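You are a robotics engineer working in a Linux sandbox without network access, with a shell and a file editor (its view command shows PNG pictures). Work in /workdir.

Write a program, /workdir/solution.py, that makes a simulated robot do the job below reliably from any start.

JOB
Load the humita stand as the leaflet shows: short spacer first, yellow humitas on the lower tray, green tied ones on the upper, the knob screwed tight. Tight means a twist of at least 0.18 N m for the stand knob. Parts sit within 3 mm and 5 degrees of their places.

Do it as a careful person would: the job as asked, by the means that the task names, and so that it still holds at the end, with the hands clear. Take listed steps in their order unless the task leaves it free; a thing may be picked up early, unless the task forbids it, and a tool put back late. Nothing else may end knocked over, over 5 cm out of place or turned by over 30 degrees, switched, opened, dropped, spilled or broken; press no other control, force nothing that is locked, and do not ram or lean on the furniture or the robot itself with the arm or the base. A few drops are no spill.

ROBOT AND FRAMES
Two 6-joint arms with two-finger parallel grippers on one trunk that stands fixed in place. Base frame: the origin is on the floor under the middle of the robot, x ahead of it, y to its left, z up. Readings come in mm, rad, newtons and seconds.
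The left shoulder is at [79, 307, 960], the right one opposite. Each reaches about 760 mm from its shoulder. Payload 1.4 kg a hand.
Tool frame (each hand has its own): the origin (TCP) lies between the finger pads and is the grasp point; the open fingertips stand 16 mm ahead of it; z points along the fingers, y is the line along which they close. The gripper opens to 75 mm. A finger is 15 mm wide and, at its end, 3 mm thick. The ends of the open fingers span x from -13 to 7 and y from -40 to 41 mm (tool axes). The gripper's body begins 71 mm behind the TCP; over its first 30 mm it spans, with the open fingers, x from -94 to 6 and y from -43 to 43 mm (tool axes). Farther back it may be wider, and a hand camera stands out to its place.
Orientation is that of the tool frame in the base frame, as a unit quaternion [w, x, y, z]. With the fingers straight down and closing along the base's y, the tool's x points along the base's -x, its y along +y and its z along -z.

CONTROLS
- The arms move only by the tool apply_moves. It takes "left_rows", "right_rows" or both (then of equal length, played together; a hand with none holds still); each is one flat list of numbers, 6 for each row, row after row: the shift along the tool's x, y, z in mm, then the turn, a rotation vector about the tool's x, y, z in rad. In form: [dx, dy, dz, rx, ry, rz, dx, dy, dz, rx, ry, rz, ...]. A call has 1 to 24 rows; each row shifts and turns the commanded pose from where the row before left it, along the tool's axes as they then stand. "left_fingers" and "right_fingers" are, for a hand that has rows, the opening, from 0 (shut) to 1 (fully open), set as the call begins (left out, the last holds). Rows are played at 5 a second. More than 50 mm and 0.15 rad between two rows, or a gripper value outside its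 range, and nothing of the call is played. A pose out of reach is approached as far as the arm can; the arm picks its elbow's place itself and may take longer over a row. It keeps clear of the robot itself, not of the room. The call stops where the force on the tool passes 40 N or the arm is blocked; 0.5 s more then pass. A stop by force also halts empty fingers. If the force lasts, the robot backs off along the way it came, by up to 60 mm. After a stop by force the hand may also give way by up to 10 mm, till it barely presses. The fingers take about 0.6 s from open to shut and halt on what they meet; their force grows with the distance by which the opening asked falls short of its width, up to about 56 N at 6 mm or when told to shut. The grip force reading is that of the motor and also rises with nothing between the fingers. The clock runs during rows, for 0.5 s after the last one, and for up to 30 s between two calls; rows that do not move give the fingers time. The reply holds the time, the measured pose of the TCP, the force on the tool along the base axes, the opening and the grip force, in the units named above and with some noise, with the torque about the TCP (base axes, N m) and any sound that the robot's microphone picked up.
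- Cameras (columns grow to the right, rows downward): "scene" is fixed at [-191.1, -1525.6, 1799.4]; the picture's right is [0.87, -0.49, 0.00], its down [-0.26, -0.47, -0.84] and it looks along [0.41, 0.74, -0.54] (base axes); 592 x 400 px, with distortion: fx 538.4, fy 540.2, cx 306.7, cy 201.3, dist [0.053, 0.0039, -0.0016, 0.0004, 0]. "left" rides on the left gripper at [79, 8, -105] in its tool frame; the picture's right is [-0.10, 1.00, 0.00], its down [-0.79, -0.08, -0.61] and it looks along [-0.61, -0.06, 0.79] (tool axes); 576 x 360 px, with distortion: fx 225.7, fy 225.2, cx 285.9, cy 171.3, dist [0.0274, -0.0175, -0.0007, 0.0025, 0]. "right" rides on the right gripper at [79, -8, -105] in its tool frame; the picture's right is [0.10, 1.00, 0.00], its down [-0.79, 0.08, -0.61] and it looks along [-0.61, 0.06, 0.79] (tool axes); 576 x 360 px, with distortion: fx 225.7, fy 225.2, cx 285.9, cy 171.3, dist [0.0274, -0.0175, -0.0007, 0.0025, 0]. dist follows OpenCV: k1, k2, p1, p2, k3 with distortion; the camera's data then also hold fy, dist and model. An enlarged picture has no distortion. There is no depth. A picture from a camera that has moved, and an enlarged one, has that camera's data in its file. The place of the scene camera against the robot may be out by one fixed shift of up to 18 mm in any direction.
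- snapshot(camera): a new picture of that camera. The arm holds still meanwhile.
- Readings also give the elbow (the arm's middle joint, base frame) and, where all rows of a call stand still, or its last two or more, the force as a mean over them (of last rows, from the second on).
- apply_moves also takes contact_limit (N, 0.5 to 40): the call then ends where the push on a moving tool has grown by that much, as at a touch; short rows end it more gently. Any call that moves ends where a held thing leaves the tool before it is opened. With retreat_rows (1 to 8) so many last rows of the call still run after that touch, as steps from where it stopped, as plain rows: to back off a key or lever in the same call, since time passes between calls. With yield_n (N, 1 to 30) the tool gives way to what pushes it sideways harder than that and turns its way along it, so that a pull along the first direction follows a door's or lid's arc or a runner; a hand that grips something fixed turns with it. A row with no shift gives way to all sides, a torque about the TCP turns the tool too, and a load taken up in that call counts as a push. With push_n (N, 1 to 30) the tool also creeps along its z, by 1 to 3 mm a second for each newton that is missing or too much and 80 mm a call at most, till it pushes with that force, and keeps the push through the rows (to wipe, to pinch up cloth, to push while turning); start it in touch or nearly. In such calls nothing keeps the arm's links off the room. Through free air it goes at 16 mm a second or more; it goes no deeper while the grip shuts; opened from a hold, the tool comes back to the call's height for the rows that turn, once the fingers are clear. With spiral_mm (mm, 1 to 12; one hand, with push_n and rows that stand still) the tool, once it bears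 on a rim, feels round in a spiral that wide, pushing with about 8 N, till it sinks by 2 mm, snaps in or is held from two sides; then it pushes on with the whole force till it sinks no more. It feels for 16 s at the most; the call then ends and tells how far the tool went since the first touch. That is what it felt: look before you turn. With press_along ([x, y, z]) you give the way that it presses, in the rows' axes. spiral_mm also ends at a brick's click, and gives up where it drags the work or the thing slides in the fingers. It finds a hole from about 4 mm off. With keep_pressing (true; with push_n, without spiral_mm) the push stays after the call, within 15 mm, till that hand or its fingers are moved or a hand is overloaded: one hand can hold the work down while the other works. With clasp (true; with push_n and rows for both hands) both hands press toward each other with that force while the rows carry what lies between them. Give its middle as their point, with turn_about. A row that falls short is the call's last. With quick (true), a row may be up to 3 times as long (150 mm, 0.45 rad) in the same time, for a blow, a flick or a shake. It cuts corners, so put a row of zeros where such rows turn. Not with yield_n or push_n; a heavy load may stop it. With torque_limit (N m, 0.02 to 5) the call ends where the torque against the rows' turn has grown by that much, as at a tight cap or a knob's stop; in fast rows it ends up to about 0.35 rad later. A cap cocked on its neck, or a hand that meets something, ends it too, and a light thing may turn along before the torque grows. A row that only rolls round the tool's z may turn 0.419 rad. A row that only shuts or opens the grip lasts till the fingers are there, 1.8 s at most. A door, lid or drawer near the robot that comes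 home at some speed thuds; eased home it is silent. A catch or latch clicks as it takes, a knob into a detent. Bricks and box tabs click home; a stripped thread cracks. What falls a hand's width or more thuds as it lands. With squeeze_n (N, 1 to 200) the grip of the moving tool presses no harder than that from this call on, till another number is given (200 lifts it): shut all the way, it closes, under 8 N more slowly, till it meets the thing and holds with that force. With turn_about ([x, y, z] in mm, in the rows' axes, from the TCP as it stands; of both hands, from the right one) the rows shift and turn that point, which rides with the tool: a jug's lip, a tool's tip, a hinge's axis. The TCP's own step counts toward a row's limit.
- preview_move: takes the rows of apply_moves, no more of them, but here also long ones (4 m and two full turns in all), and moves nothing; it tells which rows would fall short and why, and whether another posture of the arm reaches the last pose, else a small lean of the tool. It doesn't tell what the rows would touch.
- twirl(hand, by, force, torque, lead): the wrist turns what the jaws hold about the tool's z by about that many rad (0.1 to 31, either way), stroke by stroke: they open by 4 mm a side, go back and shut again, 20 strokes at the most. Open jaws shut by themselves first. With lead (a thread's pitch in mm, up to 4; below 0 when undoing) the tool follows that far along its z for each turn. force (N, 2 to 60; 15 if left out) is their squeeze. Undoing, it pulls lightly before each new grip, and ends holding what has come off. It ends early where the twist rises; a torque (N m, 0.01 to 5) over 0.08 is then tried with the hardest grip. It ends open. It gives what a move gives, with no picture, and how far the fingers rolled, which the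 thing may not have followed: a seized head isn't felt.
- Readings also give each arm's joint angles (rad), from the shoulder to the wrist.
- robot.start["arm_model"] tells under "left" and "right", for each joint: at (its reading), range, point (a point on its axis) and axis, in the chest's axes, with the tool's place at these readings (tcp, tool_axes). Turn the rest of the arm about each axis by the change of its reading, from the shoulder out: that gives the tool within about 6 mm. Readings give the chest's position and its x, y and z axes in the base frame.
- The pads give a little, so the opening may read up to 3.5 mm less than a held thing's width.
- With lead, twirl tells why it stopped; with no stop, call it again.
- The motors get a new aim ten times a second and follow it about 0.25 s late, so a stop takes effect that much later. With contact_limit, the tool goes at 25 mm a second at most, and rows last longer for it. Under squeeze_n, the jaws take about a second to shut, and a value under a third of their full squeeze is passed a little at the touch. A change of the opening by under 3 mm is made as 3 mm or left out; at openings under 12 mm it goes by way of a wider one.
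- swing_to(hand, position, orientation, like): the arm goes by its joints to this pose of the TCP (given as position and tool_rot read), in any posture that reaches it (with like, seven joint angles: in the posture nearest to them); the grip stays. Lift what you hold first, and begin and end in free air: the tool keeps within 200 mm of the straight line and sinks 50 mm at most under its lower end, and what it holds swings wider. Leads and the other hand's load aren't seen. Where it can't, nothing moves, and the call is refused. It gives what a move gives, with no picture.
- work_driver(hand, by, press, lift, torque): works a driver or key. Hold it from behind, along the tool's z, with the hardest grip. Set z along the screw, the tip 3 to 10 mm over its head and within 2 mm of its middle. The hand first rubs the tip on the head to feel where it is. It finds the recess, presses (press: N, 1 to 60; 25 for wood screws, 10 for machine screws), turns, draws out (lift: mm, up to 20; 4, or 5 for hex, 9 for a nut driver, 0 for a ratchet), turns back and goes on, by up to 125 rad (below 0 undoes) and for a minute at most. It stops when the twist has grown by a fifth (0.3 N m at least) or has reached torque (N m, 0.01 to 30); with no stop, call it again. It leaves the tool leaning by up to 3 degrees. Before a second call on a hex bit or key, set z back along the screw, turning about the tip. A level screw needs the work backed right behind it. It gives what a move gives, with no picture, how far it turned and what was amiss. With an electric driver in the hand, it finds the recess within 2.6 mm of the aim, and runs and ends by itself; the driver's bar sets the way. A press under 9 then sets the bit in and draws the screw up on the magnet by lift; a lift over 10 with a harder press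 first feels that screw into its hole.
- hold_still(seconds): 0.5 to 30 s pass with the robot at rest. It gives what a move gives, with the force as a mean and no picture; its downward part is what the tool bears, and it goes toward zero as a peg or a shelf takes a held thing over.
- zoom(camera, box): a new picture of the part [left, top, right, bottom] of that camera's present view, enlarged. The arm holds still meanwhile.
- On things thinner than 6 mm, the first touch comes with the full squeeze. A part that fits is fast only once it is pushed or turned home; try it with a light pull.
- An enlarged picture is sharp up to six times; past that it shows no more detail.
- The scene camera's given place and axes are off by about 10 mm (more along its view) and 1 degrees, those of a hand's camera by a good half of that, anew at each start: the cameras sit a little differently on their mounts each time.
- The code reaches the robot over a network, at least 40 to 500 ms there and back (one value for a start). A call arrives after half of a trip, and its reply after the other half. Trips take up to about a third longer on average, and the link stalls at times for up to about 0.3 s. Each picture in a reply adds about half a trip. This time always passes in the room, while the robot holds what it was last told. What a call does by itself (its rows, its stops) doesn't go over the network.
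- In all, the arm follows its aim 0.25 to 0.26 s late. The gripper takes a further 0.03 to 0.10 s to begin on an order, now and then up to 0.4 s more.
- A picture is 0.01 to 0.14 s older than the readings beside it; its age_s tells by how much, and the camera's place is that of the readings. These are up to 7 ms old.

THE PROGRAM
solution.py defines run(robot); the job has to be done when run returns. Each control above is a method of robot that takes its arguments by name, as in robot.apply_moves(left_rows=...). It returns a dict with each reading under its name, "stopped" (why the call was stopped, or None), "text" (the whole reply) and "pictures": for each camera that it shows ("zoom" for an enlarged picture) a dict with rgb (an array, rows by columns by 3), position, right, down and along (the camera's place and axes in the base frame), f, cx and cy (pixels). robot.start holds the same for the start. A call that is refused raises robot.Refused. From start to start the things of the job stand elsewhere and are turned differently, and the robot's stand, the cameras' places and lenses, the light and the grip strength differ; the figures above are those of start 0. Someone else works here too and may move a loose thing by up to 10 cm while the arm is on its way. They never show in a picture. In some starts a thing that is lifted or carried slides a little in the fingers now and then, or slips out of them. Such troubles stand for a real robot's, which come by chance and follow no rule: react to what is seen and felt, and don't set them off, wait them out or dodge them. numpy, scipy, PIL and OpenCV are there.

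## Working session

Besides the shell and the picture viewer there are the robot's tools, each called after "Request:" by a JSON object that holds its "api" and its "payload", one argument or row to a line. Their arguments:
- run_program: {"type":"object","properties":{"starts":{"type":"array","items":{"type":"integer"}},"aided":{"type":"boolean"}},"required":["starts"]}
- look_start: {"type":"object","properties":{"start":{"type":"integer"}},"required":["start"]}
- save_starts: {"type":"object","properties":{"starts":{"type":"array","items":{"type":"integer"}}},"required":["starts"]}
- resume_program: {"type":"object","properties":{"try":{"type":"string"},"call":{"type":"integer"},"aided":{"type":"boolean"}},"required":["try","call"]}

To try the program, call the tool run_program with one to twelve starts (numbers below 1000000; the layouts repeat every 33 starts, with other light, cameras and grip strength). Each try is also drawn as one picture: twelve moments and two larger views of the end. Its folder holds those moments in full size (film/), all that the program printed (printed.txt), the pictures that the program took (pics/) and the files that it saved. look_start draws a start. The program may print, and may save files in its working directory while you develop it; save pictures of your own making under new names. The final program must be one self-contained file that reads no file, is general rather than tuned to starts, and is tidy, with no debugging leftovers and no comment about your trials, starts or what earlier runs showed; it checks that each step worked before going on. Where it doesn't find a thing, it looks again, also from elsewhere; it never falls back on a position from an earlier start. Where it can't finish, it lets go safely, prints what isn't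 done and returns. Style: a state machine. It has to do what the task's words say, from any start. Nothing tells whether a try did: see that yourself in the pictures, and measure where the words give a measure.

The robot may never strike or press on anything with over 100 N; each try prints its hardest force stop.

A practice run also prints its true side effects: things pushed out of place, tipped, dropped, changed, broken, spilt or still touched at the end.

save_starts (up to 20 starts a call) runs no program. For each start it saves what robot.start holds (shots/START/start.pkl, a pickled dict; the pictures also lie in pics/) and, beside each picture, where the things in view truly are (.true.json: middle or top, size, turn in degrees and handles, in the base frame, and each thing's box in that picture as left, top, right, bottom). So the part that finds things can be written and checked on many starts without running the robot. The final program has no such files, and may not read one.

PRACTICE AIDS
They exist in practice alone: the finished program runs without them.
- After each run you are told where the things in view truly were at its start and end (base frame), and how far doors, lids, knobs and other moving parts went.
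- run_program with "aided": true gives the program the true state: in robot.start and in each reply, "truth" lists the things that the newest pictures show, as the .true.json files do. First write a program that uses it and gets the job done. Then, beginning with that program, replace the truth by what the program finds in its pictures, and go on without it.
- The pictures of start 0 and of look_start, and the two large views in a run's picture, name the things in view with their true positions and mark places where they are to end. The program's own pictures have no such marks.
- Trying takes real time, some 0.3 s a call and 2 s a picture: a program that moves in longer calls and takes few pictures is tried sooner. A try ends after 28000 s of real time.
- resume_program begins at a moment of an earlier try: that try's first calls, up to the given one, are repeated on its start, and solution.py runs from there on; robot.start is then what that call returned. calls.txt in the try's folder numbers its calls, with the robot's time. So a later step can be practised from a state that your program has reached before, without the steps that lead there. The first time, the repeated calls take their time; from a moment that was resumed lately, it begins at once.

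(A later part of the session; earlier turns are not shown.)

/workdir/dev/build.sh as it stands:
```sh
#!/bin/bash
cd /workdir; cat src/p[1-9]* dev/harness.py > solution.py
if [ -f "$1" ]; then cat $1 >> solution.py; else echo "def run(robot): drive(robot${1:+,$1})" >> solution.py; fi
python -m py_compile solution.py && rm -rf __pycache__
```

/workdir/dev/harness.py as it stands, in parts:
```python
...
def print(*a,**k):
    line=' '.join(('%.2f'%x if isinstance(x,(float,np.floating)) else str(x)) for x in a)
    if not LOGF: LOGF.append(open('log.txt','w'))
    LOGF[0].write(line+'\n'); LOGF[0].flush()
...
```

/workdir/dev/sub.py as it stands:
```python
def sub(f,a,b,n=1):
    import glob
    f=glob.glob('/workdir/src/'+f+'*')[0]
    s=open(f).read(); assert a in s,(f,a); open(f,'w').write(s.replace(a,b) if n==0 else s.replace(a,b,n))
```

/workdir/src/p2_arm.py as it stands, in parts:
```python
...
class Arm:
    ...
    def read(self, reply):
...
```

```bash
cd /workdir && cat src/p8* src/p9*
```

```text
# ---------------------------------------------------------------- taking and placing things

# Where a part is tried, one place after the other, till the rod's tip enters it.
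PROBES = np.vstack([np.zeros(3), ring(3.3, 0, 6), ring(6.2, 0, 12)])
SHOULDER_PROBES = np.vstack([np.zeros(3), ring(2.3, 0, 6)[[0, 2, 4, 1, 3, 5]]])


class Screwing:
    """Keeps track of the knob on its thread: long strokes while it runs free, small steps at the end."""

    TWIST = 0.27        # N m above that of the running knob, at which it is left

    def __init__(self, gap):
        self.way = gap / THREAD_PITCH * 2 * np.pi       # the turn that should bring it down
        self.turned, self.free, self.wary = 0.0, [0.1], False
        self.seated = None      # how far it had turned when it met the hub
        self.tight = False

    def height(self):
        return max(0.0, self.way - self.turned) * THREAD_PITCH / (2 * np.pi)

    def hopeful(self):
        return self.turned < self.way + 4 * np.pi

    def step(self):
        """How far the knob may go before the twist is read again."""
        if self.seated:
            return deg(4)
        return deg(12) if self.wary else max(deg(12), self.way - deg(130) - self.turned)

    def note(self, step, torque, stopped):
        """Take in a step and the torque at its end."""
        self.turned += step
        twist = torque - np.median(self.free)
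        self.wary = bool(stopped)
        if self.seated:
            self.tight = twist > self.TWIST * (0.7 if self.turned > self.seated + deg(70) else 1)
            self.seated = self.seated if twist > 0.04 else None
        elif twist > 0.08:
            self.seated = self.turned
        elif not stopped:
            self.free.append(torque)


class Hands:
    """Everything that is done with the grippers."""

    def __init__(self, cell, eyes):
        self.cell, self.eyes, self.world = cell, eyes, cell.world

    def rise(self, arm, height, speed=70, wait=0):
        arm.glide(self.world.raised(arm, arm.tool, arm.tool[2, 3] + height), speed, wait)

    def approach(self, arm, thing, grasp):
        """Bring the open hand over a thing, and make sure that it is still there."""
        world, (wide, close) = self.world, openings(thing.kind)
        for _ in range(2):
            self.eyes.locate(arm, thing, wide)
            T = level(thing.pose) @ grasp
            costs = [crowding_cost(world.changed([thing]), arm, T, opening) for opening in (wide, close)]
            hover = world.raised(arm, T, T[2, 3] + thing.height - GRIPS[thing.kind].corner + 14)
            self.cell.travel(arm, hover, wait=2, opening=wide if costs[0] < costs[1] + 0.7 else close)
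            if not thing.on_table and self.eyes.sight_top_tray(arm):
                break
            seen = self.eyes.remeasure(arm, thing, 5.0)
            if seen is not None:
                thing.pose = seen if thing.kind == 'tray' else shift(*(seen - thing.pose)[:2, 3] / 2) @ thing.pose
                break

    def take(self, arm, thing, grasp):
        """Close the hand on a thing."""
        grip = GRIPS[thing.kind]
        self.approach(arm, thing, grasp)
        frame = level(thing.pose)
        arm.glide(frame @ grasp, 50, wait=1)
        arm.settle(frame @ grasp, level=1.5, height=1.2, turn=deg(1.5), point=PINCH)
        if arm.miss(frame @ grasp, PINCH) > 5:
            raise Trouble('the hand does not get to the ' + thing.kind)
        arm.rest(2, opening=0, squeeze_n=grip.squeeze)
        across = arm.tool[:3, 1]
        frame[:2, 3] -= across[:2] * apply(inv(arm.tool), frame[:3, 3] + (grip.corner + 8) * UP)[1]
        if thing.kind in HUMITAS + ('foot',):
            frame = frame @ spin(2, wrap(heading(across) - yaw_of(frame), np.pi / 2))
        thing.grasp = inv(frame) @ arm.tool
        arm.held, arm.weight = thing, grip.weight
        arm.check_hold()

    def lift(self, arm):
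        """Lift the held thing; a tray is first drawn out from under the stand."""
        for tray in self.world.of('tray'):
            away = np.r_[arm.held.xy - tray.xy, 0]
            if tray.fitted and arm.held.kind == 'tray' and norm(away) < TRAYS_APART - 5:
                arm.glide(shift(z=9) @ arm.tool, 30, wait=1)
                arm.glide(shift(*away * (TRAYS_APART / norm(away) - 1)) @ arm.tool, 50, wait=1)
        self.rise(arm, 25, 50, wait=2)
        self.eyes.inspect(arm)

    def let_go(self, arm, at, rise):
        """Open the fingers and lift the hand off what it held."""
        thing = arm.held
        arm.rest(2, opening=openings(thing.kind)[1] + 2)
        arm.held, arm.weight, arm.push = None, 0.0, np.zeros(3)
        if thing.kind == 'foot':
            self.world.move_stand(at)
        thing.pose, thing.grasp = at, None
        self.rise(arm, rise)

    def slide(self, arm, target):
        """Slide the held foot over the table, bearing most of its weight."""
        foot = arm.held
        arm.glide(arm.tool, wait=2)
        for attempt in range(4):
            now = arm.tool @ inv(foot.grasp)
            way = (target - now)[:3, 3] * (1, 1, 0)
            if norm(way) < 3 and abs(wrap(yaw_of(target) - yaw_of(now))) < deg(5):
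                break
            arm.push = way / norm(way) * (0.6 + 0.5 * attempt)
            arm.glide(target @ foot.grasp, 45, wait=1)
        self.leave_foot(arm)

    def leave_foot(self, arm):
        arm.weight, arm.push = 0.0, np.zeros(3)
        arm.glide(arm.tool, wait=2)
        at = arm.tool @ inv(arm.held.grasp)
        self.let_go(arm, upright(*at[:2, 3], TABLE, yaw_of(at)), 65)

    def carry(self, arm, target, height):
        """Bring the held thing to some height over a target."""
        T = target @ arm.held.grasp
        self.cell.travel(arm, self.world.raised(arm, T, T[2, 3] + height), wait=2)
        self.eyes.inspect(arm)

    def set_down(self, arm, target, fine=False):
        """Lower the held thing to a target just beneath it, and let go."""
        thing = arm.held
        grip, centre = GRIPS[thing.kind], apply(inv(thing.grasp), (0, 0, 5))
        T = shift(z=4 if thing.kind in HUMITAS else 1.2) @ target @ thing.grasp
        arm.glide(shift(z=6) @ T, 50, wait=1)
        if fine:
            arm.settle(shift(z=6) @ T, level=2.0, height=3, point=centre, tries=3)
        arm.glide(T, 30, wait=1)
        arm.settle(T, *(1.1, 2.0) if fine else (3.0, 1.5), point=centre)
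        if thing.kind == 'tray':
            arm.weight = 0.0
            arm.glide(shift(z=-1.5) @ arm.tool, 20, wait=1)
        at = arm.tool @ inv(thing.grasp)
        self.let_go(arm, upright(*at[:2, 3], target[2, 3], yaw_of(at)), thing.height - grip.corner + 14)

    def put(self, arm, target):
        """Put the held thing down on the table."""
        self.carry(arm, target, 30)
        self.set_down(arm, target)

    def lay(self, arm, pocket):
        """Lay the held humita in a pocket of the top tray."""
        tray, (along, across, yaw) = self.world.top_tray(), -0.7 * arm.held.drift
        self.carry(arm, tray.pose @ pocket, 36)
        self.eyes.sight_top_tray(arm)
        self.set_down(arm, tray.pose @ pocket @ upright(along, across, 0, yaw), fine=True)

    def sink(self, arm, seat, z, slack):
        """Lower the held part along the rod to a height, pressing lightly if need be. True if it got there."""
        for force in (0.0, 2.0):
            arm.push = -force * UP
            arm.glide(shift(z=z - seat[2, 3]) @ seat @ arm.held.grasp, 25, wait=1)
            arm.push = np.zeros(3)
            if (arm.tool @ inv(arm.held.grasp))[2, 3] < z + slack:
                return True
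        return False

    def find_tip(self, arm, seat):
        """Lower the held part over the rod's tip, feeling round for it. Returns the seat as it was felt."""
        thing = arm.held
        depth, slack = (8.5, 5.0) if thing.kind == 'knob' else (12.0, 6.0)
        self.carry(arm, over_rod(seat), 6)
        for probe in shift(*PROBES.T) @ seat:
            above = over_rod(probe) @ thing.grasp
            arm.glide(above, 30, wait=1)
            arm.settle(above, level=0.7, height=3, turn=deg(0.7), point=inv(thing.grasp)[:3, 3])
            if self.sink(arm, probe, TABLE + ROD_TOP - depth, slack):
                return probe
            arm.glide(above, 30)
        raise Trouble('the %s does not go over the rod' % thing.kind)

    def rub(self, arm, seat, azimuth):
        """Push the held part slowly to and fro across the rod, bearing on it lightly and turning it a little."""
        height, commands = (arm.tool @ inv(arm.held.grasp))[2, 3] - 6, []
        for a, yaw in zip(azimuth + deg([0, 180, 60, 240, 120, 300]), deg([3, -3, 6, -6, 9, 0])):
            q = arm.cal.joints(shift(z=height - seat[2, 3]) @ seat @ spin(2, yaw) @ arm.held.grasp)
            for force in (0.8, 1.8, 2.8, 2.8):
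                arm.push = np.array([force * np.cos(a), force * np.sin(a), -0.4])
                commands.append(q + arm.sag(q))
        arm.push = np.zeros(3)
        arm.send(commands + [q + arm.sag(q)], 1)

    def pass_shoulder(self, arm, seat):
        """Get the held part from the round stud onto the square rod. Returns the seat as it was felt."""
        for k, probe in enumerate(shift(*SHOULDER_PROBES.T) @ seat):
            if k:
                arm.glide(shift(z=TABLE + 137 - seat[2, 3]) @ probe @ arm.held.grasp, 25, wait=1)
            if self.sink(arm, probe, TABLE + 118, 5.0):
                return probe
            self.rub(arm, probe, deg(30) * k)
            if self.sink(arm, probe, TABLE + 118, 5.0):
                return probe
        return None

    def thread(self, arm, seat):
        """Lower the held spacer or tray down the rod."""
        thing = arm.held
        felt = self.pass_shoulder(arm, self.find_tip(arm, seat))
        end = release_pose(thing.kind, shift(z=1.5) @ seat, thing.grasp)[2, 3]
        for z in [z for z in TABLE + np.array([95, 70]) if z > end + 6] + [end] if felt is not None else ():
            felt = shift(*(arm.tool @ inv(thing.grasp) - felt)[:2, 3] / 2) @ felt
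            if not self.sink(arm, felt, z, 5.0):
                self.rub(arm, felt, 0.0)
                if not self.sink(arm, felt, z, 7.0):
                    felt = None
                    break
        if felt is None:
            arm.glide(over_rod(seat) @ thing.grasp, 25)
            raise Trouble('the %s sticks on the rod' % thing.kind)
        self.let_go(arm, seat, TABLE + ROD_TOP + 25 - arm.tool[2, 3])

    def roll(self, arm, centre, grasp, start, end, speed=200, wait=0, **options):
        """Swing the hand round the knob's axis. Returns why it was stopped, or None."""
        yaws = np.linspace(start, end, int(abs(end - start) / deg(4)) + 2)[1:]
        return arm.follow(arm.through(centre @ spin(2, yaws) @ grasp), speed, wait, **options)

    def start_knob(self, arm, seat):
        """Set the held knob on the stud, and give it a first turn."""
        first, last = widest_turn(self.world, arm, over_rod(seat), arm.held.grasp)
        last = max(last, first - 4 * KNOB_FACE)
        felt = self.find_tip(arm, seat @ spin(2, first)) @ spin(2, -first)
        arm.push = -2.0 * UP
        self.roll(arm, felt @ shift(z=THREAD_LENGTH), arm.held.grasp, first, last, 150)
        arm.push = np.zeros(3)
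        arm.glide(arm.tool, wait=1)
        self.let_go(arm, seat @ shift(z=THREAD_LENGTH), 35)

    def screw(self, arm, centre, grasp, first, stroke, gap):
        """Turn the knob clockwise, stroke by stroke, till it is tight; gap is how high it stands now."""
        wide, screwing = openings('knob')[0], Screwing(gap)
        start = centre @ shift(z=gap) @ spin(2, first) @ grasp
        self.cell.travel(arm, self.world.raised(arm, start, start[2, 3] + 30), wait=1, opening=wide)
        arm.glide(start, 50, wait=2)
        while screwing.hopeful():
            arm.rest(2, opening=0, squeeze_n=32)
            if abs(arm.width - GRIPS['knob'].width) > 4:
                raise Trouble('the knob is not between the fingers')
            yaw = first
            while yaw > first - stroke + 0.01 and not screwing.tight:
                step, quick = min(screwing.step(), yaw - first + stroke), screwing.step() > deg(20)
                arm.push = -2.0 * UP * (screwing.turned < 2 * np.pi)
                stopped = self.roll(arm, centre @ shift(z=screwing.height()), grasp, yaw, yaw - step,
                                    *(220, 0) if quick else (120, 2), **({'torque_limit': 0.25} if quick else {}))
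                arm.push = np.zeros(3)
                step = wrap(yaw - yaw_of(arm.tool @ inv(grasp))) if stopped else step
                screwing.note(step, arm.moment[2], stopped)
                yaw -= step
            here = centre @ shift(z=screwing.height())
            if screwing.seated:
                self.roll(arm, here, grasp, yaw, yaw + deg(2.5), 100)
            arm.rest(2, opening=wide)
            if screwing.tight:
                break
            self.roll(arm, here, grasp, yaw, first, 250, 1)
        self.rise(arm, 35)
        if not screwing.tight:
            raise Trouble('the knob does not get tight')

    def withdraw(self, arm):
        """Get the hand free: what it holds goes back to where it was taken from."""
        arm.push = np.zeros(3)
        if arm.held and arm.held.kind == 'foot':
            self.leave_foot(arm)
        elif arm.held:
            self.put(arm, level(arm.held.pose))
        else:
            arm.rest(2, opening=min(75, max(arm.opening, arm.width + 12)))
            self.rise(arm, 50)


# ---------------------------------------------------------------- the job

MOST_TROUBLES = 14
MOST_ADJUSTMENTS = 3


class Job:
    """The state machine: each state is a method that returns the next one, or None at the end."""

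    def __init__(self, robot):
        self.robot, self.cell = robot, Cell(robot)
        self.world, self.arms = self.cell.world, self.cell.arms
        self.eyes = Eyes(self.cell)
        self.hands = Hands(self.cell, self.eyes)
        self.plan = None
        self.transfer, self.arrives = None, False       # the transfer under way; whether it ends on the stand
        self.pocket = None                              # its target in the top tray's frame, for a humita
        self.calibrated = self.tight = self.done = False
        self.troubles = self.slides = 0

    def advance(self, state):
        try:
            return state()
        except (Trouble, self.robot.Refused) as why:
            print('Trouble:', why)
            self.troubles += 1
            return None if state == self.finish else self.recover if self.troubles <= MOST_TROUBLES else self.finish

    def calibrate(self):
        if not self.cell.active:
            self.cell.spread_arms()
        self.calibrated = self.eyes.calibrate()
        if not self.calibrated:
            raise Trouble('the pictures of the trays do not tell how the arms stand')
        return self.survey

    def survey(self):
        self.eyes.survey()
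        missing = self.eyes.missing()
        if any(t.fitted for t in self.world.things):
            return self.search_stand if missing else self.choose
        if missing:
            raise Trouble('cannot find: ' + ', '.join(missing))
        self.plan = Plan(self.world, self.arms, choose_spot(self.world, self.arms))
        return self.choose

    def search_stand(self):
        """What is not on the table may have come to rest on the stand."""
        kind = self.plan.due()
        if kind in self.eyes.missing() and kind not in HUMITAS:
            part = Thing(kind, self.plan.targets(kind)[0])
            self.world.things.append(part)
            if not self.check_seat(self.cell.nearest_arm(part.pose[:3, 3]), part):
                self.world.things.remove(part)
        if self.eyes.missing() and self.world.top_tray():
            self.eyes.search_top_tray()
        return self.choose

    def choose(self):
        if self.world.loose('foot'):
            self.transfer, self.arrives = self.plan.placing_foot()
            return self.fetch
        self.plan.spot = self.world.of('foot')[0].pose
        if not self.plan.due():
            return self.review if self.tight else self.tighten
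        self.transfer, self.arrives = self.plan.loading()
        return self.aim if self.arrives else self.fetch

    def aim(self):
        """Refer the target to the stand as the arm that is to bring the thing sees it."""
        _, arm, thing, _, target = self.transfer
        if thing.kind in HUMITAS:
            self.pocket = inv(level(self.world.top_tray().pose)) @ target
        else:
            self.eyes.locate_rod(arm)
            self.transfer = self.transfer._replace(target=self.world.of('foot')[0].pose @ inv(self.plan.spot) @ target)
        return self.fetch

    def fetch(self):
        _, arm, thing, grasp, _ = self.transfer
        self.hands.take(arm, thing, grasp)
        if thing.kind != 'foot':
            self.hands.lift(arm)
        return self.deliver

    def deliver(self):
        _, arm, thing, _, target = self.transfer
        if not self.arrives:
            self.hands.put(arm, target)
        elif thing.kind == 'foot':
            self.hands.slide(arm, target)
        elif thing.kind in HUMITAS:
            self.hands.lay(arm, self.pocket)
        elif thing.kind == 'knob':
            self.hands.start_knob(arm, target)
        else:
            self.hands.thread(arm, target)
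        return self.check

    def check(self):
        """See whether the thing has ended where it was to go."""
        _, arm, thing, _, target = self.transfer
        if not self.arrives:
            self.eyes.locate(arm, thing)
        elif thing.kind == 'foot':
            self.eyes.locate(arm, thing)
            self.eyes.locate_rod(arm, whole_turn=True)
            self.slides += 1
            askew = abs(wrap(yaw_of(thing.pose) - yaw_of(target), np.pi / 2))
            thing.fitted = norm(thing.xy - target[:2, 3]) < 8 * self.slides and askew < deg(10) * self.slides
        elif thing.kind in HUMITAS:
            self.check_humita(arm, thing, self.pocket)
        elif not self.check_seat(arm, thing):
            raise Trouble('the %s is not on its seat' % thing.kind)
        return self.choose

    def check_seat(self, arm, part):
        """A part counts as fitted only if it shows on the rod."""
        part.fitted = True
        try:
            seated = self.eyes.is_seated(arm, part)
        finally:
            part.fitted = False
        part.fitted = seated
        return seated

    def check_humita(self, arm, humita, pocket):
        """A humita that is not well within the tolerance stays loose, and will be laid again."""
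        offset = self.eyes.offset_in_pocket(arm, humita, pocket)
        share = max(norm(offset[:2]) / 3.0, abs(offset[2]) / deg(5))
        humita.layings += 1
        humita.fitted = share < min(0.62 + 0.1 * humita.layings, 0.97) or humita.layings > 5 and share < 2
        humita.drift = np.clip(humita.drift + offset, *np.outer((-1, 1), (3, 3, deg(4))))

    def tighten(self):
        tray = self.world.top_tray()
        arm, *strokes = knob_strokes(self.world, self.arms, upright(*tray.xy, TABLE + STEPS[-1][1]))
        knob, = self.world.of('knob')
        if not self.check_seat(arm, knob):
            raise Trouble('the knob is not on the rod')
        gap = knob.pose[2, 3] - tray.pose[2, 3] - tray.height
        self.hands.screw(arm, upright(*knob.xy, knob.pose[2, 3] - gap), *strokes, gap)
        if self.eyes.knob_gap(arm) > 3:
            raise Trouble('the knob is tight but not down')
        self.tight = True
        return self.review

    def review(self):
        """See whether the green humitas have kept their places."""
        for humita in self.world.of('green humita'):
            pockets = self.world.top_tray().pose @ POCKETS
            pocket = POCKETS[norm(pockets[:, :2, 3] - humita.xy, axis=1).argmin()]
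            offset = self.eyes.offset_in_pocket(self.cell.nearest_arm(humita.pose[:3, 3]), humita, pocket)
            if (norm(offset[:2]) > 2.8 or abs(offset[2]) > deg(4.7)) and humita.layings <= 5:
                humita.fitted, humita.drift = False, np.zeros(3)
                return self.choose
        self.done = True
        return self.finish

    def recover(self):
        """Get the hand free, and look at everything anew."""
        if self.cell.active:
            self.hands.withdraw(self.cell.active)
        return self.survey if self.calibrated else self.calibrate

    def finish(self):
        if not self.done:
            left = [kind for kind, _ in STEPS[self.plan.step() if self.plan else 0:]]
            print('Not done:', ', '.join(left + ['tightening the knob'] * (not self.tight)) or 'the last look')
            if self.cell.active:
                self.hands.withdraw(self.cell.active)
        self.cell.park()
        return None


def run(robot):
    job = Job(robot)
    state = job.calibrate
    while state:
        state = job.advance(state)
```

```bash
cd /workdir && cat dev/harness.py dev/lib.py dev/sub.py
```

```text
# ======== practice harness
import pickle,time,traceback,io,os,glob,zlib
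np.set_printoptions(precision=1,suppress=True,linewidth=200)
NAMES={'steamer stand foot':'foot','steamer tray':'tray','short spacer':'short spacer','long spacer':'long spacer','stand knob':'knob','cheese humita':'yellow humita','sweet humita':'green humita','cheese humita board':'board','sweet humita board':'board'}
class Spy:
    def __init__(s,robot): s.r=robot; s.n=0; s.start=robot.start; s.Refused=robot.Refused; s.clock=0; s.truth=None; s.last=None
    def __getattr__(s,name):
        f=getattr(s.r,name)
        def call(**k):
            s.n+=1
            rep=f(**k); s.last=rep
            s.clock=rep.get('clock',s.clock)
            if rep.get('truth'): s.truth=rep['truth']
            odd={a:b for a,b in rep.items() if not a.startswith(('left_','right_','chest','stops so','stopped in')) and 'joints allow' not in a and a not in('clock','text','pictures','truth') and b}
            if odd: print('   [%d %s]'%(s.n,name),odd)
            return rep
        return call
class Pk(pickle.Pickler):
    def persistent_id(s,o):
        if isinstance(o,Spy): return ('robot',)
        if isinstance(o,type) and globals().get(o.__name__) is o and o.__module__==__name__: return ('class',o.__name__)
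        if isinstance(o,dict) and 'steel' in o and 'covered' in o: return ('empty',)
        if isinstance(o,dict) and 'text' in o and 'pictures' in o: return ('value',{k:v for k,v in o.items() if k!='pictures'})
        if isinstance(o,np.ndarray) and o.ndim==3 and o.dtype==np.uint8: return ('jpg',cv2.imencode('.jpg',o,[1,97])[1].tobytes())
class Un(pickle.Unpickler):
    def persistent_load(s,p):
        if p[0]=='jpg': return cv2.imdecode(np.frombuffer(p[1],'u1'),1)
        return s.robot if p[0]=='robot' else globals()[p[1]] if p[0]=='class' else {} if p[0]=='empty' else p[1]
def restore(path,robot=None):
    u=Un(open(path,'rb')); u.robot=robot; return u.load()
def show(t,arrives):
    T=t.target@t.grasp
    print('== %s%s %s tilt %.0f cost %.1f from'%('' if arrives else 'aside ',t.thing.kind,t.arm.side,np.degrees(lean(t.grasp)),t.cost),t.thing.pose[:3,3],'to',t.target[:3,3],'yaw %.0f'%np.degrees(yaw_of(t.target)))
VLOG=[]
LIMIT=4400
_init=View.__init__
def _logged(s,picture,arm=None):
    _init(s,picture,arm)
    if arm:
        import sys
        who=[];f=sys._getframe(1)
        while f and len(who)<5:
            if not f.f_code.co_name.startswith(('<','photograph','run','drive')): who.append(f.f_code.co_name)
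            f=f.f_back
        h=arm.held
        VLOG.append(dict(n=arm.robot.n,who=who,jpg=cv2.imencode('.jpg',s.rgb,[1,97])[1].tobytes(),f=s.f,centre=s.centre,given=s.given,side=arm.side,q=s.q,play=s.play,width=s.width,cal=arm.cal.x,colour=arm.table_colour,
            held=h and (h.kind,h.grasp.copy()),things=[(t.kind,t.pose.copy(),t.fitted) for t in JOB.world.things],truth=arm.robot.truth))
View.__init__=_logged
_print=print
LOGF=[]
def print(*a,**k):
    line=' '.join(('%.2f'%x if isinstance(x,(float,np.floating)) else str(x)) for x in a)
    if not LOGF: LOGF.append(open('log.txt','w'))
    LOGF[0].write(line+'\n'); LOGF[0].flush()
def D(a): return np.degrees(a)
def tline(*keys):
    return ' | '.join('%s %s %g %s'%(t['name'].split()[0][:3]+t['name'].split()[-1][:2],','.join('%g'%c for c in t['centre']),t['yaw'],t.get('tilt') or '') for t in JOB.robot.truth or [] if NAMES.get(t['name']) in keys)
def around(cls,name):
    def deco(f):
        old=getattr(cls,name)
        def new(*a,**k): return f(lambda:old(*a,**k),*a,**k)
        new.__name__=name; setattr(cls,name,new)
    return deco
def dpose(A,B):
    if B is None: return 'NONE'
    X=inv(A)@B; return '%s %s'%(X[:3,3],D(turn_of(X)))
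@around(Job,'fetch')
def _(go,s): show(s.transfer,s.arrives); return go()
@around(Job,'survey')
def _(go,s):
    try: return go()
    finally: print('  things',' '.join('%s%s(%.0f,%.0f)'%(t.kind[:2],'*'*int(t.fitted),*t.xy) for t in s.world.things),'missing',s.eyes.missing(),'spot',s.plan and s.plan.spot[:2,3])
@around(Eyes,'calibrate')
def _(go,s):
    r=go(); c=s.calibrator; print('  cal',r,[c.count(a) for a in s.cell.arms],c.sightings and float(np.median(np.abs(c.solve())))); return r
LAST={}
_measure=measure
def measure(*a,**k):
    r=_measure(*a,**k); LAST['bo']=r[1]; return r
_fit=fit_outline
def fit_outline(*a,**k):
    r=_fit(*a,**k); LAST['fit']=r[1:]; return r
_ft=find_tray
def find_tray(*a,**k):
    r=_ft(*a,**k); LAST['n']=r[1]; return r
_me=match_edges
def match_edges(views,T,*a,**k):
    r=_me(views,T,*a,**k); print('  edges',JOB.robot.n,dpose(T,r[0]),float(r[1])); return r
@around(Eyes,'remeasure')
def _(go,s,arm,t,*a):
    r=go(); print('  meas',arm.robot.n,dpose(t.pose,r),LAST['n'] if t.kind=='tray' else float(LAST['bo'])); return r
@around(Eyes,'inspect')
def _(go,s,arm):
    g=arm.held.grasp; LAST.clear(); go(); print('  inhand',arm.robot.n,dpose(inv(g),inv(arm.held.grasp)) if arm.held.grasp is not g else 'NONE',LAST.get('n',''),np.array(LAST.get('fit',[]))*100,'w',arm.width,'tilt',[t.get('tilt') for t in arm.robot.truth or [] if NAMES.get(t['name'])==arm.held.kind and t.get('tilt')])
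@around(Eyes,'sight_top_tray')
def _(go,s,arm):
    t=s.world.top_tray(); T=t.pose; r=go(); print('  tray',arm.robot.n,dpose(T,t.pose if r else None),LAST['n'],'z %.1f tilt %.1f'%(t.pose[2,3]-TABLE,D(tilt_of(t.pose)))); return r
@around(Eyes,'offset_in_pocket')
def _(go,s,arm,h,p):
    r=go(); print('  POCKET',r[:2],float(D(r[2]))); return r
@around(Eyes,'knob_gap')
def _(go,s,arm):
    r=go(); print('  knob gap',float(r),LAST.get('fit'),tline('knob','tray','foot')); return r
@around(Arm,'settle')
def _(go,s,T,**k):
    r=go()
    if not r: print('  unsettled',s.robot.n,apply(s.tool,k.get('point',(0,0,0)))-apply(T,k.get('point',(0,0,0))),D(turn_of(s.tool@inv(T))),'q',np.round(s.q,2).tolist(),'lag',s.lag*1000)
    return r
@around(Arm,'send')
def _(go,s,c,*a,**k):
    r=go()
    if r and 'torque' not in r: print('  send stop',s.robot.n,r[:50],'q',np.round(s.q,2).tolist(),'c',np.round(np.reshape(c,(-1,6))[-1:],2).tolist())
    return r
@around(Hands,'take')
def _(go,s,arm,t,g):
    go(); print('  gripped',arm.robot.n,arm.width,arm.reply[arm.side+'_finger_force'],dpose(inv(g),inv(t.grasp)))
@around(Hands,'sink')
def _(go,s,arm,seat,z,slack):
    r=go(); now=arm.tool@inv(arm.held.grasp); print('  sink',arm.robot.n,r,round(z-TABLE),now[:3,3]-(*seat[:2,3],z),D(turn_of(now@inv(seat)))); return r
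@around(Hands,'roll')
def _(go,s,arm,centre,grasp,a,b,*x,**k):
    r=go()
    if b<a and (a-b>deg(13) or arm.moment[2]>0.15 or r): print('  roll',arm.robot.n,round(D(a-b)),(arm.tool@inv(grasp)-centre)[:3,3],'Mz',float(arm.moment[2]),'w',arm.width,r or '')
    return r
@around(Screwing,'note')
def _(go,s,*a):
    go()
    if s.seated: print('  seated %.2f of %.2f now +%.0f free %.2f'%(s.seated/6.283,s.way/6.283,D(s.turned-s.seated),np.median(s.free)),float(a[1]),s.tight)
@around(Hands,'rub')
def _(go,s,arm,seat,a):
    go(); print('  rubbed',((arm.tool@inv(arm.held.grasp))[:3,3]-(*seat[:2,3],TABLE)))
@around(Hands,'let_go')
def _(go,s,arm,at,rise):
    now=arm.tool@inv(arm.held.grasp); t=s.world.top_tray()
    if arm.held.kind in HUMITAS and at[2,3]>TABLE+20: print('  release',dpose(t.pose@JOB.pocket,now))
    go()
def resync(job,robot):
    for arm in job.arms:
        try: arm.read(robot.start)
        except Exception as e: pass
        arm.anchored=False
def drive(robot,resume=None,first=None,stop=None):
    global JOB
    t0=time.time()
    spy=Spy(robot)
    if resume:
        d=restore(glob.glob('/workdir/runs/'+resume)[0],spy); JOB=d['job']; spy.n=d['n']; spy.start=d['start']; spy.first=robot.start; state=getattr(JOB,d['state'])
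    else:
        JOB=Job(spy); state=JOB.calibrate
    job=JOB
    try:
        if first: state=first(job) 
        while state:
            if state.__name__ not in('aim','fetch','check'): Pk(open('ck_%04d.pkl'%spy.n,'wb')).dump(dict(job=job,n=spy.n,state=state.__name__,start={'pictures':{k:{a:b for a,b in v.items() if a!='rgb'} for k,v in spy.start['pictures'].items()}}))
            if state.__name__ not in('aim','fetch','deliver','check'): print('#### call %d t=%.0f %s'%(spy.n,spy.clock,state.__name__))
            if stop and stop(job,state) or time.time()-t0>LIMIT: break
            state=job.advance(state) if hasattr(job,'advance') else state()
        Pk(open('end_%04d.pkl'%spy.n,'wb')).dump(dict(job=job,n=spy.n,state='choose',start={'pictures':{k:{a:b for a,b in v.items() if a!='rgb'} for k,v in spy.start['pictures'].items()}}))
    except Exception:
        print(traceback.format_exc()[-900:])
    finally:
        pickle.dump(VLOG,open('views.pkl','wb'))
        print('#### end call %d t=%.0f real %.0f done %s troubles %d'%(spy.n,spy.clock,time.time()-t0,job.done,job.troubles))
import glob,pickle,sys,json,time
for _f in sorted(glob.glob('/workdir/src/p*.py')): exec(compile(open(_f).read(),_f,'exec'))
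np.set_printoptions(precision=2,suppress=True,linewidth=170)
def save(im,name='s.png'): cv2.imwrite('/workdir/dev/'+name,np.ascontiguousarray(im[:,:,::-1]))
def gridded(v,plane,xs,ys,cell,step=10,lab=2):
    im=v.flatten(v.rgb,plane,np.arange(*xs,cell),np.arange(*ys,cell)); ov=im.copy()
    for x in range(int(np.ceil(xs[0]/step))*step,xs[1],step):
        u=int(round((x-xs[0])/cell)); cv2.line(ov,(u,0),(u,im.shape[0]),(255,255,0) if x else (255,0,0),1)
        if x%(lab*step)==0: cv2.putText(im,str(x),(u+2,12),0,.4,(255,255,0),1); cv2.putText(ov,str(x),(u+2,12),0,.4,(255,255,0),1)
    for y in range(int(np.ceil(ys[0]/step))*step,ys[1],step):
        u=int(round((y-ys[0])/cell)); cv2.line(ov,(0,u),(im.shape[1],u),(255,255,0) if y else (255,0,0),1)
        if y%(lab*step)==0: cv2.putText(im,str(y),(2,u-2),0,.4,(255,255,0),1); cv2.putText(ov,str(y),(2,u-2),0,.4,(255,255,0),1)
    return cv2.addWeighted(im,.72,ov,.28,0)
class FakeArm:
    def __init__(s,side,x): s.side=side; s.cal=Calibration(side,x)
def undump(d,arms):
    v=View.__new__(View); v.rgb=d['rgb']; v.f=d['f']; v.centre=d['centre']; v.size=np.array(v.rgb.shape[1::-1]); v.given=d['given']; v.arm=arms[d['side']]; v.q=d['q']; v.play=d['play']; v.width=d['width']; v.layers={}; v.screens=[]; v.update(); return v
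def loadrun(name):
    D=pickle.load(open(f'/workdir/runs/{name}/log.pkl','rb')); D['arms']={s:FakeArm(s,x) for s,x in D['cal'].items()}
    D['views']=[(l[0],undump(l[1],D['arms']))+tuple(l[2:]) for l in D['log']]
    for a in D['arms'].values(): a.table_colour=table_colour([v[1] for v in D['views'] if v[0]=='survey' and v[1].arm is a])
    tt=np.array([T[:2,3] for k,T in D['truth'] if k=='tray']); mm=np.array([m[0][:2,3] for m in D['markers']])
    if len(mm)==2:
        tt=tt[np.argsort(tt[:,1])]; mm=mm[np.argsort(mm[:,1])]; ang=lambda p:np.arctan2(*(p[1]-p[0])[::-1])
        D['fix']=shift(*mm.mean(0))@spin(2,ang(mm)-ang(tt))@shift(*-tt.mean(0))
    return D
def draw(v,T,clouds,im=None,col=(255,0,0),scale=1):
    im=cv2.resize(v.rgb,None,fx=scale,fy=scale,interpolation=cv2.INTER_CUBIC) if im is None else im
    for c in clouds:
        for p in (v.project(outline(v,apply(T,c),90)[0])+.5)*scale-.5: cv2.circle(im,(int(p[0]*8),int(p[1]*8)),5,col,-1,cv2.LINE_AA,3)
    return im
def tile(ims,cols,w,h,labels=None):
    out=[]
    for i,im in enumerate(ims):
        s=min(w/im.shape[1],h/im.shape[0]); im=cv2.resize(im,None,fx=s,fy=s,interpolation=cv2.INTER_CUBIC if s>1 else cv2.INTER_AREA)
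        if im.ndim==2: im=np.dstack([im]*3)
        c=np.zeros((h,w,3),np.uint8); c[:im.shape[0],:im.shape[1]]=im[:h,:w]
        if labels: cv2.putText(c,str(labels[i]),(3,13),0,0.42,(255,255,0),1)
        out.append(c)
    while len(out)%cols: out.append(np.zeros((h,w,3),np.uint8))
    return np.vstack([np.hstack(out[i:i+cols]) for i in range(0,len(out),cols)])
def views(run):
    run=sorted(glob.glob(f'/workdir/runs/{run}*'))[0]; out=[]
    for d in pickle.load(open(run+'/views.pkl','rb')):
        a=FakeArm(d['side'],d['cal']); a.table_colour=d['colour']
        d['rgb']=cv2.imdecode(np.frombuffer(d['jpg'],'u1'),1)
        v=undump(d,{d['side']:a}); v.n=d['n']; v.who=d['who']; v.held=d['held']; v.truth=d['truth']
        v.world=World()
        for k,T,f in d['things']:
            t=Thing(k,T); t.fitted=f; v.world.things.append(t)
        out.append(v)
    return out
FULL={k:[c for c,_,_ in p] for k,p in OUTLINES.items()}
for k,h in (('short spacer',22),('long spacer',36)): FULL[k]=FULL[k]+[np.vstack([ring(12,0),ring(12,h)])]
FULL['foot']=FULL['foot']+[np.vstack([ring(4,130),ring(4,144),ring(3,146)])]
FULL['tray']=FULL['tray']+[np.vstack([ring(13.5,3),ring(13.5,30)])]
def overlay(v,scale=1):
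    im=cv2.resize(v.rgb,None,fx=scale,fy=scale,interpolation=cv2.INTER_CUBIC)
    held=v.held and v.tool@inv(v.held[1])
    for t in v.world.things:
        if t.kind!='board' and v.depth(apply(t.pose,t.rim())).min()>20 and not (v.held and t.kind==v.held[0] and norm(t.xy-held[:2,3])<15): draw(v,t.pose,FULL[t.kind],im,(255,0,0),scale)
    if v.held and v.held[0]!='foot': draw(v,held,FULL[v.held[0]],im,(0,255,255),scale)
    for s in(1,-1):
        for p in (v.project(apply(v.tool,finger_points(v.width,s)[:5]))+.5)*scale-.5: cv2.circle(im,(int(p[0]),int(p[1])),2,(255,255,0),-1)
    return im
def sub(f,a,b,n=1):
    import glob
    f=glob.glob('/workdir/src/'+f+'*')[0]
    s=open(f).read(); assert a in s,(f,a); open(f,'w').write(s.replace(a,b) if n==0 else s.replace(a,b,n))
```

```bash
cd /workdir && python - <<'E'
import sys; sys.path.insert(0,'dev')
from sub import sub
sub('p9',"except (Trouble, self.robot.Refused) as why:","except Exception as why:")
s=open('dev/harness.py').read()
s=s.replace("LIMIT=4400","LIMIT=5200")
s=s.replace("def resync(","""def _traced(name):
    old=getattr(Job,name)
    def new(s):
        try: return old(s)
        except Trouble: raise
        except Exception: print('EXC',traceback.format_exc()[-900:]); raise
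    new.__name__=name; setattr(Job,name,new)
for _n in 'calibrate survey search_stand choose aim fetch deliver check tighten review recover finish'.split(): _traced(_n)
def resync(""")
open('dev/harness.py','w').write(s)
E
dev/build.sh; nproc
```

```text
2
```

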